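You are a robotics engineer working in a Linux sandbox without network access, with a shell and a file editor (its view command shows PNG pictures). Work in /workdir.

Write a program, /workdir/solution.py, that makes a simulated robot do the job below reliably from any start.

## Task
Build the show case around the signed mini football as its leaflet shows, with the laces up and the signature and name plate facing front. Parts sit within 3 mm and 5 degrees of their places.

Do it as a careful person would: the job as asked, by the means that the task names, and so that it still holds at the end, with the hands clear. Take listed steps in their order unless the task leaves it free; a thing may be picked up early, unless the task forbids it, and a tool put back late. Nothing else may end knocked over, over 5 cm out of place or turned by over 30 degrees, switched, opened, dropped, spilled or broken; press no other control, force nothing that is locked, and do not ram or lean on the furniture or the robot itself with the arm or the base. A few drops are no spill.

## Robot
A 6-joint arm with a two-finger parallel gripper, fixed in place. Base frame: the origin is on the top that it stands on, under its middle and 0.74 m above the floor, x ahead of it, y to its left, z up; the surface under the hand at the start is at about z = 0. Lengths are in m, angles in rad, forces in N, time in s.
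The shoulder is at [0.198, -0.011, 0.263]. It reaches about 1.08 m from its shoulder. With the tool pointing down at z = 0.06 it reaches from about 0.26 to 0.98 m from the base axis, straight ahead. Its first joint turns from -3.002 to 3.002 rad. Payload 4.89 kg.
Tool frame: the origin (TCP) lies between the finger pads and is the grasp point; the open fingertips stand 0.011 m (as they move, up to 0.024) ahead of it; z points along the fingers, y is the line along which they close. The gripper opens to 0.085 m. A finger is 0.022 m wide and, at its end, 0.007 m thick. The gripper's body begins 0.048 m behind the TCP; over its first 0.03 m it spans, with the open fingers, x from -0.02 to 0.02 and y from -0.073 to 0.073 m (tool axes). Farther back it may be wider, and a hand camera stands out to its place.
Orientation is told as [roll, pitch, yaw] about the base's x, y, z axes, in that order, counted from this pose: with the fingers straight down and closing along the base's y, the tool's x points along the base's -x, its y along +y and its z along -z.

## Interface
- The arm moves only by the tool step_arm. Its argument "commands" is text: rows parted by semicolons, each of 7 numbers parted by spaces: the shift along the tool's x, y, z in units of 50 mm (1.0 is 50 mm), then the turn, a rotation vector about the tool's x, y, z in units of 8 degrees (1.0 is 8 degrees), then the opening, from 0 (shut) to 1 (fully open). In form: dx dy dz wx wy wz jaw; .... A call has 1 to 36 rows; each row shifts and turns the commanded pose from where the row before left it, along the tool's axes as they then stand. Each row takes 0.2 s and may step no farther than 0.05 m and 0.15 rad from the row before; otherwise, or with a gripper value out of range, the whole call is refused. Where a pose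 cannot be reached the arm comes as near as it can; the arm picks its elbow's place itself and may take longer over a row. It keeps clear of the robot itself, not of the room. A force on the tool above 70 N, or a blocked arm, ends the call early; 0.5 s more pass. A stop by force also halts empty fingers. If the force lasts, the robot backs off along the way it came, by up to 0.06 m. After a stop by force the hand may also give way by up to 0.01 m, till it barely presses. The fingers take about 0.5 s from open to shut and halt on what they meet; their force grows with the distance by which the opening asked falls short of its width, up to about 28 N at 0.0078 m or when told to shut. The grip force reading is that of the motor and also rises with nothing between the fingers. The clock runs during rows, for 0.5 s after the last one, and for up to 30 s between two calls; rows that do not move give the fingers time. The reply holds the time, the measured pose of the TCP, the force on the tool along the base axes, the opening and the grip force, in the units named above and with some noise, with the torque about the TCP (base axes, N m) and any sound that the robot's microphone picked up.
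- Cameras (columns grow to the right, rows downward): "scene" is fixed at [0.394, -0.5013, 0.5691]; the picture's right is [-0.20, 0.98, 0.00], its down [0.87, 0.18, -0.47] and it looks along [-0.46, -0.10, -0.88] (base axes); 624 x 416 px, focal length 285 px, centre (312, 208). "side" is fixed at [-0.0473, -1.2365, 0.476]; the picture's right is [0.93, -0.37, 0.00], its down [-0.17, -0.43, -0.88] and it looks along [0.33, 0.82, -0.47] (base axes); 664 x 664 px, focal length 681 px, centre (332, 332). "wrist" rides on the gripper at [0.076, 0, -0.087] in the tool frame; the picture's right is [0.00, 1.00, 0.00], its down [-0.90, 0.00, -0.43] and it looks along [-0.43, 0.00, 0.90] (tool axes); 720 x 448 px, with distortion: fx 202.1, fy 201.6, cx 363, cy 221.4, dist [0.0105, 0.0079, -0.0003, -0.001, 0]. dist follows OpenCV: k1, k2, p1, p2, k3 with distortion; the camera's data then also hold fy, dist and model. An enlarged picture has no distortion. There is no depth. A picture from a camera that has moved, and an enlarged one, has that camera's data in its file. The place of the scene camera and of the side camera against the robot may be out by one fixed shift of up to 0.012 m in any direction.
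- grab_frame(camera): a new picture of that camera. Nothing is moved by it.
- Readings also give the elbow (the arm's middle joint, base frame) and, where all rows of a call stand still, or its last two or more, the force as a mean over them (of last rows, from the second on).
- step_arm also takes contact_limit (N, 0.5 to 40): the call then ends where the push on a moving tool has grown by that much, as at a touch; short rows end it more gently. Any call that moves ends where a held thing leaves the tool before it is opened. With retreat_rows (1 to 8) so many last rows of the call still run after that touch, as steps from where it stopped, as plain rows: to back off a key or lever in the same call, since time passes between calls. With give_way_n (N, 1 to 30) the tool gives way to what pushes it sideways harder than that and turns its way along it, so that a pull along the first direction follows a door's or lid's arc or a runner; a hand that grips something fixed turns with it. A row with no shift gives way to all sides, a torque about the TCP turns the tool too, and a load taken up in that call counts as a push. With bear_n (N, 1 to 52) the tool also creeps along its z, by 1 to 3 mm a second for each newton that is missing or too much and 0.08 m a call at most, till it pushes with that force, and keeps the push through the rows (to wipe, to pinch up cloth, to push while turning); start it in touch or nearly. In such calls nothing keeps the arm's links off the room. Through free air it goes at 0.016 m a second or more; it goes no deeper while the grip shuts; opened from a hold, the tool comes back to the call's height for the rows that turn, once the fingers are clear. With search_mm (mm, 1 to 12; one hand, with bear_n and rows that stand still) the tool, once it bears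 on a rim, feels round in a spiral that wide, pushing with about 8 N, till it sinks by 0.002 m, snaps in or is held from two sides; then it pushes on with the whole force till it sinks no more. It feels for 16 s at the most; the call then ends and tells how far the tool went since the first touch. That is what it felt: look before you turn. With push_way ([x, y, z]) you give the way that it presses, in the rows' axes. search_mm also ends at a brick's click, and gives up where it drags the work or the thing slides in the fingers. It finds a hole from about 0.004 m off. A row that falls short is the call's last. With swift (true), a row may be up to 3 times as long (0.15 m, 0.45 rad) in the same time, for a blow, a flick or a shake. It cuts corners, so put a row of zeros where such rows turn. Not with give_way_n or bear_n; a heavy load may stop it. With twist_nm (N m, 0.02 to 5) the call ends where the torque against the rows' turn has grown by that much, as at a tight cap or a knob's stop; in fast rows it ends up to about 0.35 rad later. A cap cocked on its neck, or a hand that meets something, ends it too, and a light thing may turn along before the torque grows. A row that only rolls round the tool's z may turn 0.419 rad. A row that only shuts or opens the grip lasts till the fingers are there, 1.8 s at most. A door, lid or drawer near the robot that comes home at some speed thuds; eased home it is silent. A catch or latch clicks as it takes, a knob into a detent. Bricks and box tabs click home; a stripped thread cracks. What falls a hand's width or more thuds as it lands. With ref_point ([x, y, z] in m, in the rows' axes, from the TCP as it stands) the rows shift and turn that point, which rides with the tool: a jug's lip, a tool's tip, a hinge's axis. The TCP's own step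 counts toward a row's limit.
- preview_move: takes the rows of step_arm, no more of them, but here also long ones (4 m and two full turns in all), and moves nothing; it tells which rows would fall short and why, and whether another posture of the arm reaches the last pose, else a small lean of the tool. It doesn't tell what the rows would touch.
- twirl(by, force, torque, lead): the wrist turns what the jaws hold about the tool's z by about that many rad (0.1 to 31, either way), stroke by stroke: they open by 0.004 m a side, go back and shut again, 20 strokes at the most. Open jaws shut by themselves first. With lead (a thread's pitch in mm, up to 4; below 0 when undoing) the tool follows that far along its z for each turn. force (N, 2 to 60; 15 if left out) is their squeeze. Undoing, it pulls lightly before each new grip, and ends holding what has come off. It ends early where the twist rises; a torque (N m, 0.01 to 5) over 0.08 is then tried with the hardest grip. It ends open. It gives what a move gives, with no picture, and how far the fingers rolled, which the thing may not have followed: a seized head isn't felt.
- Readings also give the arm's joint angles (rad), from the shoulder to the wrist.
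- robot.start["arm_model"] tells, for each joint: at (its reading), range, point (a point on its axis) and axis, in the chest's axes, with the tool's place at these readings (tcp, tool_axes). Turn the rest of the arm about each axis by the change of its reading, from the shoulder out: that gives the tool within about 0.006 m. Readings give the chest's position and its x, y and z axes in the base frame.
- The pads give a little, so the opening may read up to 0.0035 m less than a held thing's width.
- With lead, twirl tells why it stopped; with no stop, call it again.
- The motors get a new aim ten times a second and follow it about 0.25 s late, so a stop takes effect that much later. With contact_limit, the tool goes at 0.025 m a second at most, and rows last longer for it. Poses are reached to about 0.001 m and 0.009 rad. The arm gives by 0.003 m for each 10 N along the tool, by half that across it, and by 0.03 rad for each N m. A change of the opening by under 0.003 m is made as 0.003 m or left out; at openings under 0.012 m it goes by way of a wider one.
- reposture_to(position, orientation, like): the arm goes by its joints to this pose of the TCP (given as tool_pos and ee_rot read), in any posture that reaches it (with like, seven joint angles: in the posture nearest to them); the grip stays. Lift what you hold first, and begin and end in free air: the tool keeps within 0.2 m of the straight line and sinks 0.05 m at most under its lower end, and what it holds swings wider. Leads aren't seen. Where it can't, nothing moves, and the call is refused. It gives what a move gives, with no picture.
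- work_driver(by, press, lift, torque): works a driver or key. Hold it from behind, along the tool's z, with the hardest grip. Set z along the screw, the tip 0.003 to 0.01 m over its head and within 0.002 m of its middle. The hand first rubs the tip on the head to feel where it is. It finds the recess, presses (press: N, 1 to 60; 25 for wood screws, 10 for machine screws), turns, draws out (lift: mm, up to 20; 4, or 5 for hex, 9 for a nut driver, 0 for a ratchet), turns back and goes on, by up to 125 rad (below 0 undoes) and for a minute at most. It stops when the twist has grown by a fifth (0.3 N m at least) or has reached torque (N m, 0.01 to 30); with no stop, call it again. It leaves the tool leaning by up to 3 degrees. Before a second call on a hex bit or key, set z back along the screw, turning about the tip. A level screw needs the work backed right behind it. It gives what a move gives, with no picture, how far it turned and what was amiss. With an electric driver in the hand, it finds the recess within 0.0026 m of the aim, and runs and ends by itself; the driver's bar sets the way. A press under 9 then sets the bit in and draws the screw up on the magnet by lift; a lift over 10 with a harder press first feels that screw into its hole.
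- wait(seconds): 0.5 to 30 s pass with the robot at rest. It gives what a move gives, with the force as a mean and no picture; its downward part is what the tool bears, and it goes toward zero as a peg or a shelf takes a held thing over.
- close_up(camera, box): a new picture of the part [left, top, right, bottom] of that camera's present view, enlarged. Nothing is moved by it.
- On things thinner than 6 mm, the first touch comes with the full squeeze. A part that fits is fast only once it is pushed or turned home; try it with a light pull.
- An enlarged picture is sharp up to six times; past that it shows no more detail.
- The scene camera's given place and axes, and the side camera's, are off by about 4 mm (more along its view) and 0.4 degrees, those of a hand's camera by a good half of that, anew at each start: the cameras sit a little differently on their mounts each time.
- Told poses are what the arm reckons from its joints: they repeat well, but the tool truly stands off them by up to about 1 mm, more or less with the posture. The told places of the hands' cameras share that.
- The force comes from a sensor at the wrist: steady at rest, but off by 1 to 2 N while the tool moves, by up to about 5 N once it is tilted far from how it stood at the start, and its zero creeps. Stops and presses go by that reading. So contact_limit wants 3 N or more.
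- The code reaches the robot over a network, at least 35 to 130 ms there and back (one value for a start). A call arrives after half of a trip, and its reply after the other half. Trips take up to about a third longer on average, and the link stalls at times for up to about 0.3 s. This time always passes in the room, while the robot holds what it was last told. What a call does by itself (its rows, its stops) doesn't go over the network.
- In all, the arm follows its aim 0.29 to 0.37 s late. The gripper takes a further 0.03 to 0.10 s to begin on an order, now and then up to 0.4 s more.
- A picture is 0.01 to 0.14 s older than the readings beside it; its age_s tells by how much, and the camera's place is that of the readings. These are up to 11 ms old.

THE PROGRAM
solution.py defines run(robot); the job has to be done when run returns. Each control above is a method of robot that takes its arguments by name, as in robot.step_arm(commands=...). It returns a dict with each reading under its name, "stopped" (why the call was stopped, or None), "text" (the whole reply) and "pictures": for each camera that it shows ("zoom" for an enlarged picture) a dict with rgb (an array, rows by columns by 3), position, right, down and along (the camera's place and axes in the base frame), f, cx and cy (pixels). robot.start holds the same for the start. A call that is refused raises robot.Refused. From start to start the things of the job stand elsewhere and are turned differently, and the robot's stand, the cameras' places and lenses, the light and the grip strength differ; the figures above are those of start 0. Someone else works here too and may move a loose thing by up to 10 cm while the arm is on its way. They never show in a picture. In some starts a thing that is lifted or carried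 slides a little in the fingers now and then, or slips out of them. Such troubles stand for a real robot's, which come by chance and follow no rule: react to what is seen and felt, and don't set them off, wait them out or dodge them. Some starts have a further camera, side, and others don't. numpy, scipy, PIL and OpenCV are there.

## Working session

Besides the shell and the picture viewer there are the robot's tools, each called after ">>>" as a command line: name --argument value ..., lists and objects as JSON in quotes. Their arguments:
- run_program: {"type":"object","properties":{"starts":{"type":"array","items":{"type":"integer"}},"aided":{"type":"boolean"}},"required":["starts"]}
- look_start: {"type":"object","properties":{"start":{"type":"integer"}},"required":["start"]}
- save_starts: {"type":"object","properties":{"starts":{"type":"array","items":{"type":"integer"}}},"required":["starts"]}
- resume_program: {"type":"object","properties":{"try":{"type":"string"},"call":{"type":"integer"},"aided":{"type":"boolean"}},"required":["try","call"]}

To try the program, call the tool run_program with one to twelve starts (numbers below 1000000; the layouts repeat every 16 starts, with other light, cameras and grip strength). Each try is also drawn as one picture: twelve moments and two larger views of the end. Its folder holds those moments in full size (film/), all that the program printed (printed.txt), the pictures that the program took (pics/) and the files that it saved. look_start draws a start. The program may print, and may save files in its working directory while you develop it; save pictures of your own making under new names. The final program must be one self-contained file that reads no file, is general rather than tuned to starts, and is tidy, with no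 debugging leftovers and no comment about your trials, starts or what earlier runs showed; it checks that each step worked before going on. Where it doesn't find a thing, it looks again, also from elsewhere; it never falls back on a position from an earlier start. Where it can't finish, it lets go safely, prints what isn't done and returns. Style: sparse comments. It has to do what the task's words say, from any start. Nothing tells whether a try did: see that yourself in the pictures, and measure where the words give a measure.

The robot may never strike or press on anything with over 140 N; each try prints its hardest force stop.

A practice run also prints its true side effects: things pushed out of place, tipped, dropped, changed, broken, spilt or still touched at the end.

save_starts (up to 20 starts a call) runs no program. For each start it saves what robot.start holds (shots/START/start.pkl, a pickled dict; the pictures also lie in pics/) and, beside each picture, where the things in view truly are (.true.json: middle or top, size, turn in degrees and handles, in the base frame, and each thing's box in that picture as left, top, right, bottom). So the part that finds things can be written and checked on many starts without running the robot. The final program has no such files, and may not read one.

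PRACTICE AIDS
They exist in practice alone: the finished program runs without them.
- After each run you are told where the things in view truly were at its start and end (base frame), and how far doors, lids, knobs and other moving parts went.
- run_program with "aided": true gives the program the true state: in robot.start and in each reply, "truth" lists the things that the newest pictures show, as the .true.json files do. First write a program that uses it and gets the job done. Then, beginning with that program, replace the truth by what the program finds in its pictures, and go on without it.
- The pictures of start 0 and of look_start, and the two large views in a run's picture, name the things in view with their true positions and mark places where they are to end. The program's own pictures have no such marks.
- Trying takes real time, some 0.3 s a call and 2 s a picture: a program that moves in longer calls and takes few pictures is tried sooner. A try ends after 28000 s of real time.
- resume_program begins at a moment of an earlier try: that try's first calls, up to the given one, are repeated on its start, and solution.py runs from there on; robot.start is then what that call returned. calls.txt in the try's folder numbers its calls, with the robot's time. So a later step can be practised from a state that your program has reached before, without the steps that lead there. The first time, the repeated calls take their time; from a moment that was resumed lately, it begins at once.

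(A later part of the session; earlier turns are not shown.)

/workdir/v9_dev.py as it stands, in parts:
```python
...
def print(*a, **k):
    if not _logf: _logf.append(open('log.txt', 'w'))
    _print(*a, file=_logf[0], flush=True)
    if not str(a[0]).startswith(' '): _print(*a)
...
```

View /workdir/fronts.png

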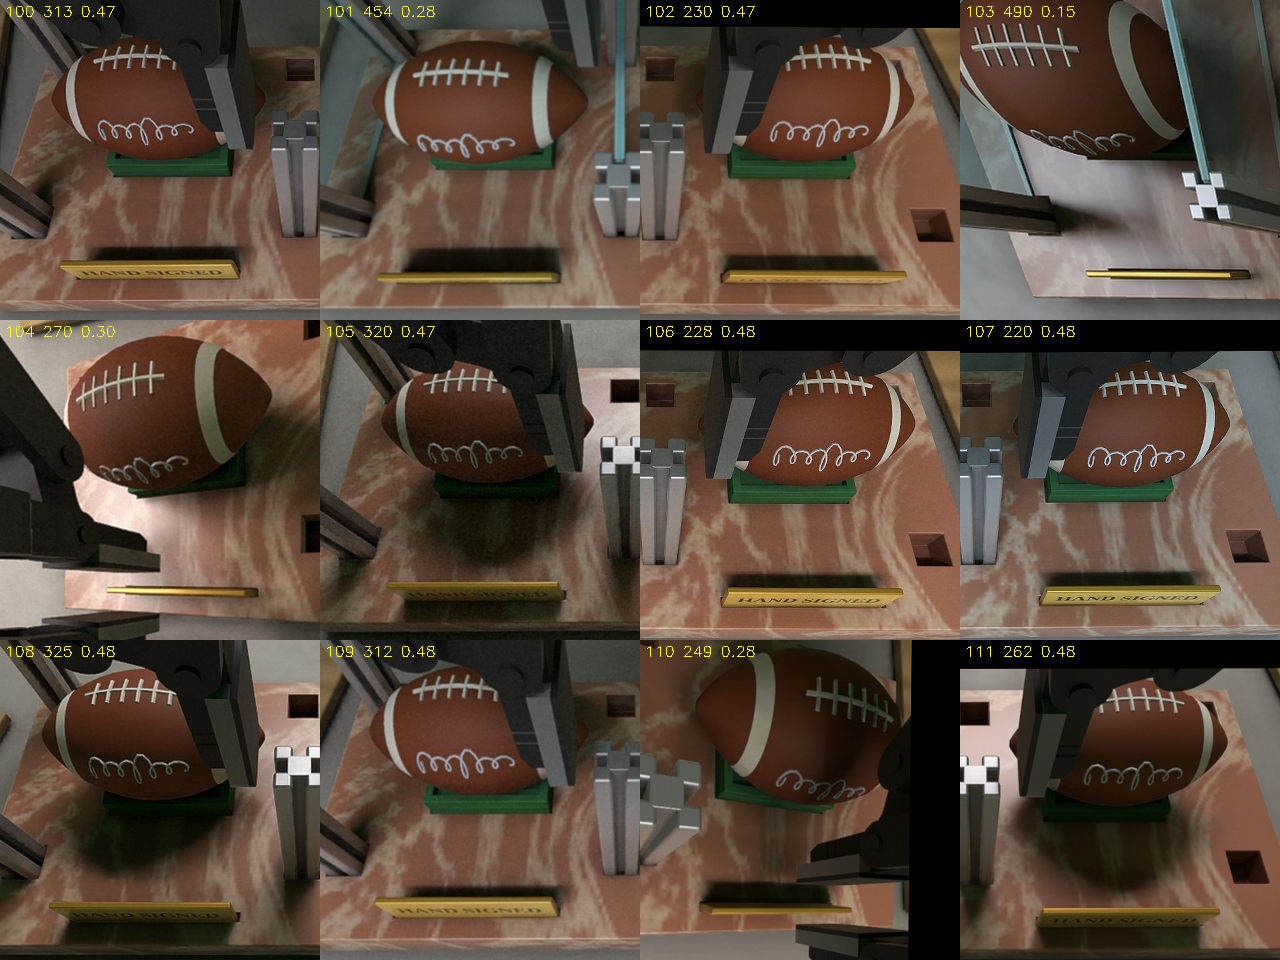

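View /workdir/runs/054_start112/film.png

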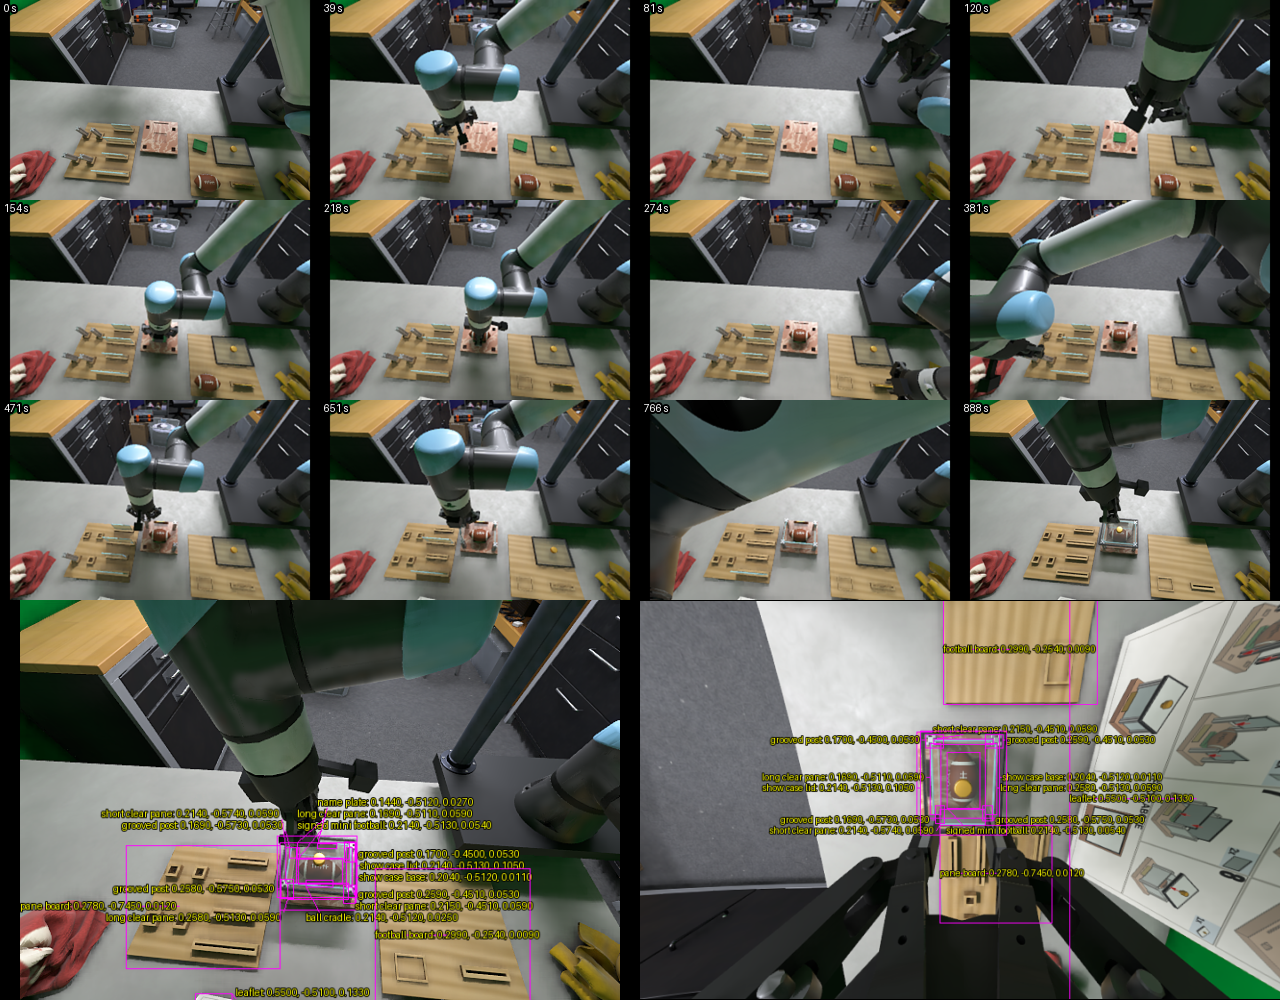

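```bash
cd /workdir && python3 - <<'EOF'
import glob, json, numpy as np, cv2
d='runs/054_start112'
fs=sorted(glob.glob(d+'/pics/*_zoom.png'))
print(len(fs))
tiles=[]
for f in fs[:]:
    k=int(f.split('/')[-1][:3])
    if 45<k<215:
        t=cv2.resize(cv2.imread(f),(256,160),interpolation=cv2.INTER_AREA); cv2.putText(t,str(k),(4,16),0,.55,(0,255,255),2); tiles.append(t)
print(len(tiles))
tiles=tiles[:40]
while len(tiles)%5: tiles.append(np.zeros_like(tiles[0]))
cv2.imwrite('m112.png',np.vstack([np.hstack(tiles[i:i+5]) for i in range(0,len(tiles),5)]))
d='runs/053_start104'
tiles=[]
for f in sorted(glob.glob(d+'/pics/*_zoom.png')):
    k=int(f.split('/')[-1][:3])
    if 95<k<215:
        t=cv2.resize(cv2.imread(f),(256,160),interpolation=cv2.INTER_AREA); cv2.putText(t,str(k),(4,16),0,.55,(0,255,255),2); tiles.append(t)
tiles=tiles[:30]
while len(tiles)%5: tiles.append(np.zeros_like(tiles[0]))
cv2.imwrite('m104.png',np.vstack([np.hstack(tiles[i:i+5]) for i in range(0,len(tiles),5)]))
EOF
```

```text
128
36
```

View /workdir/m112.png

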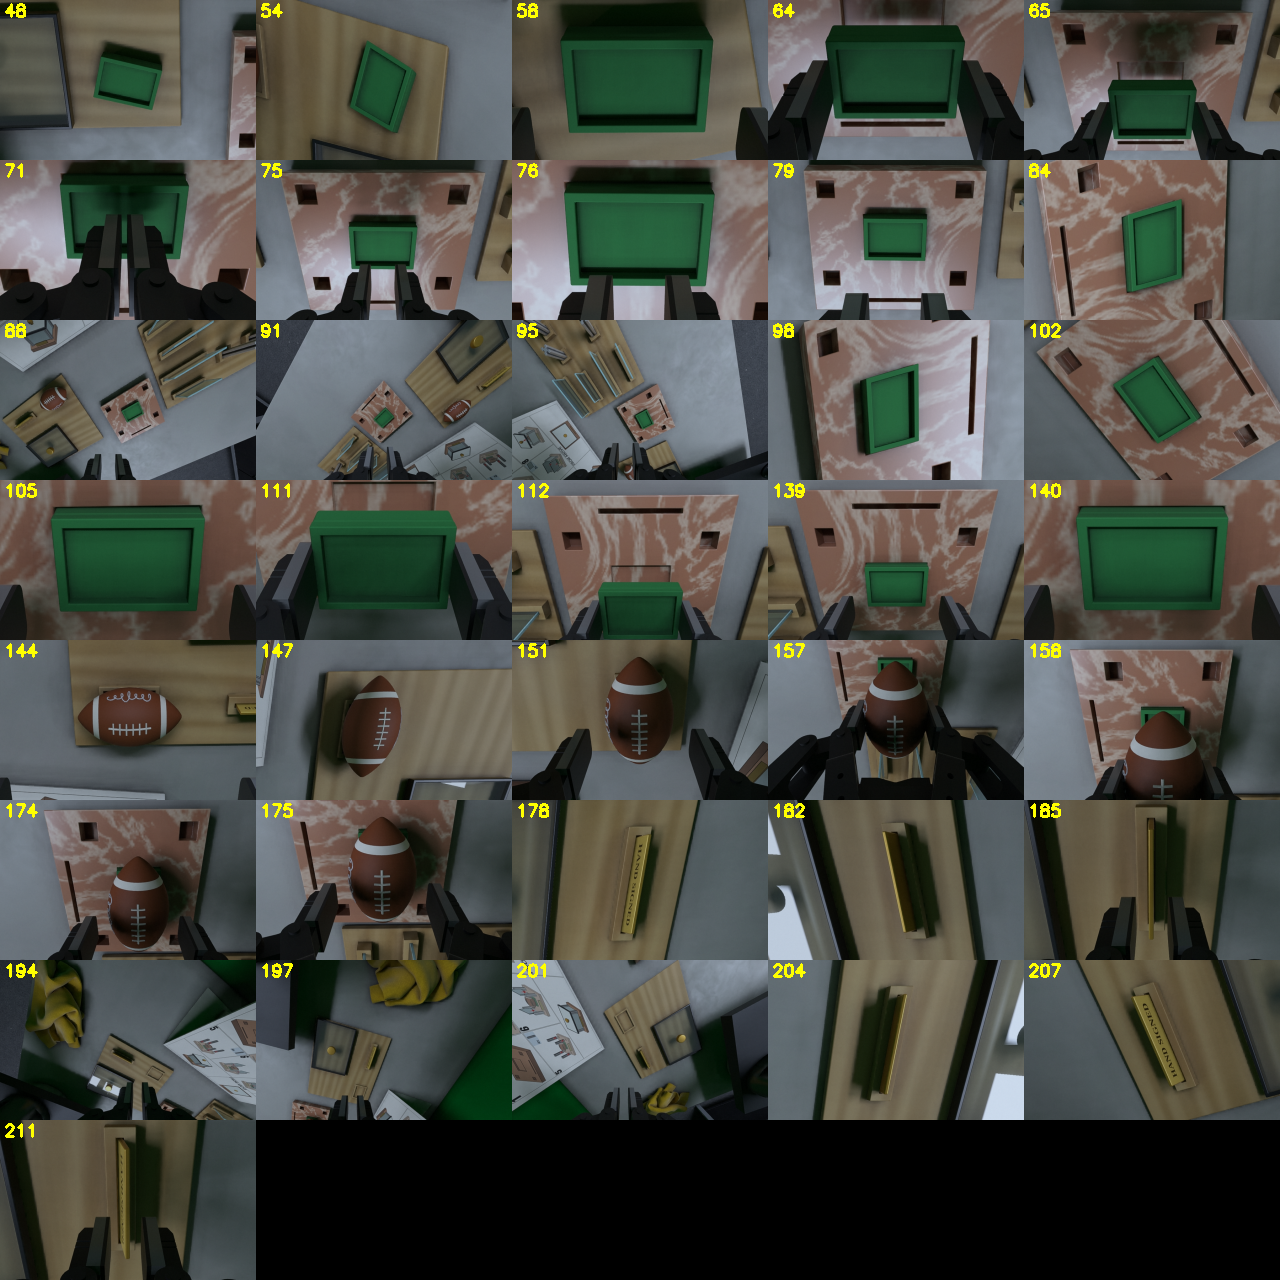

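View /workdir/m104.png

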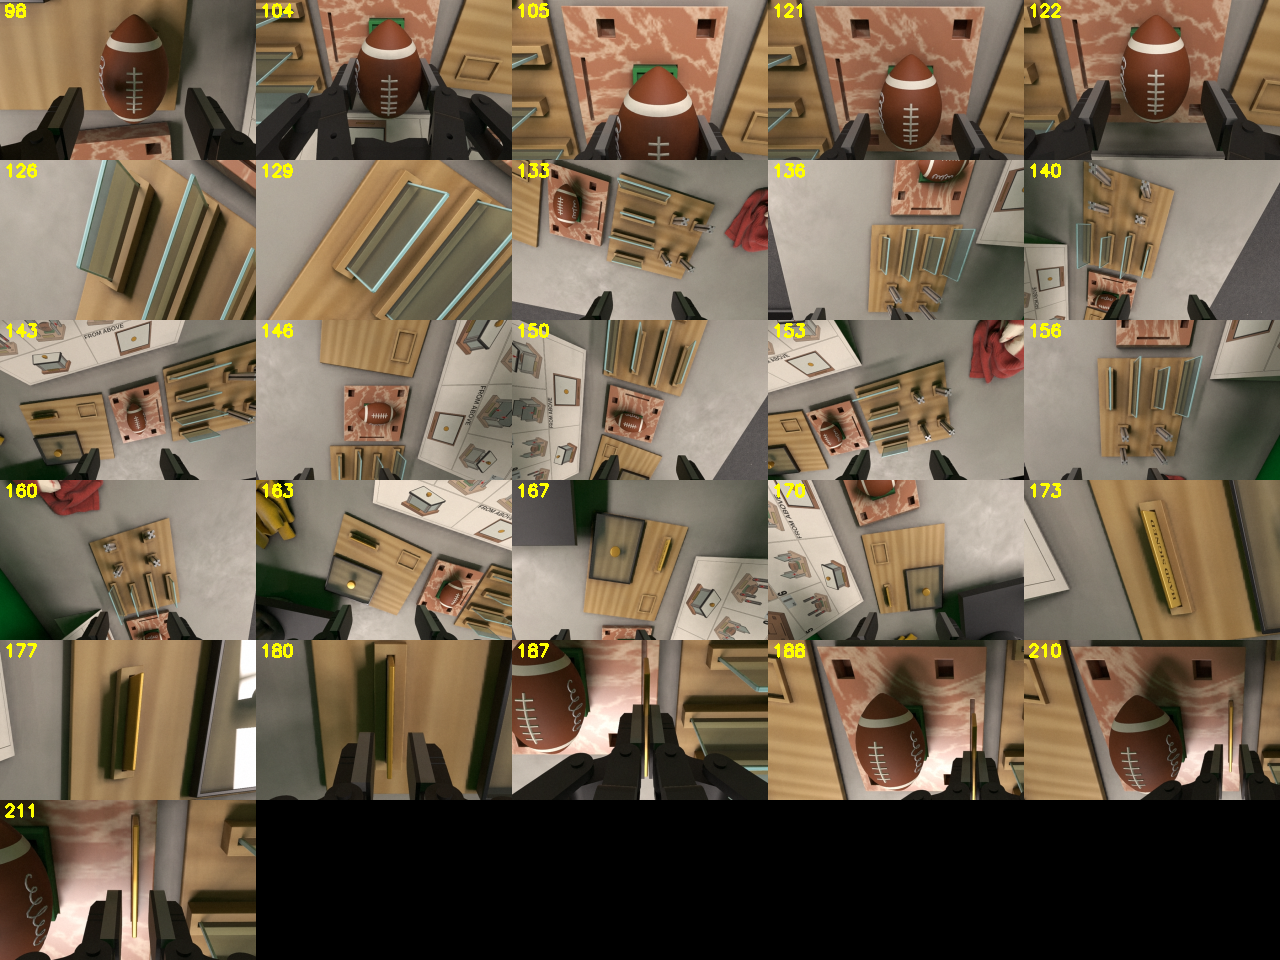

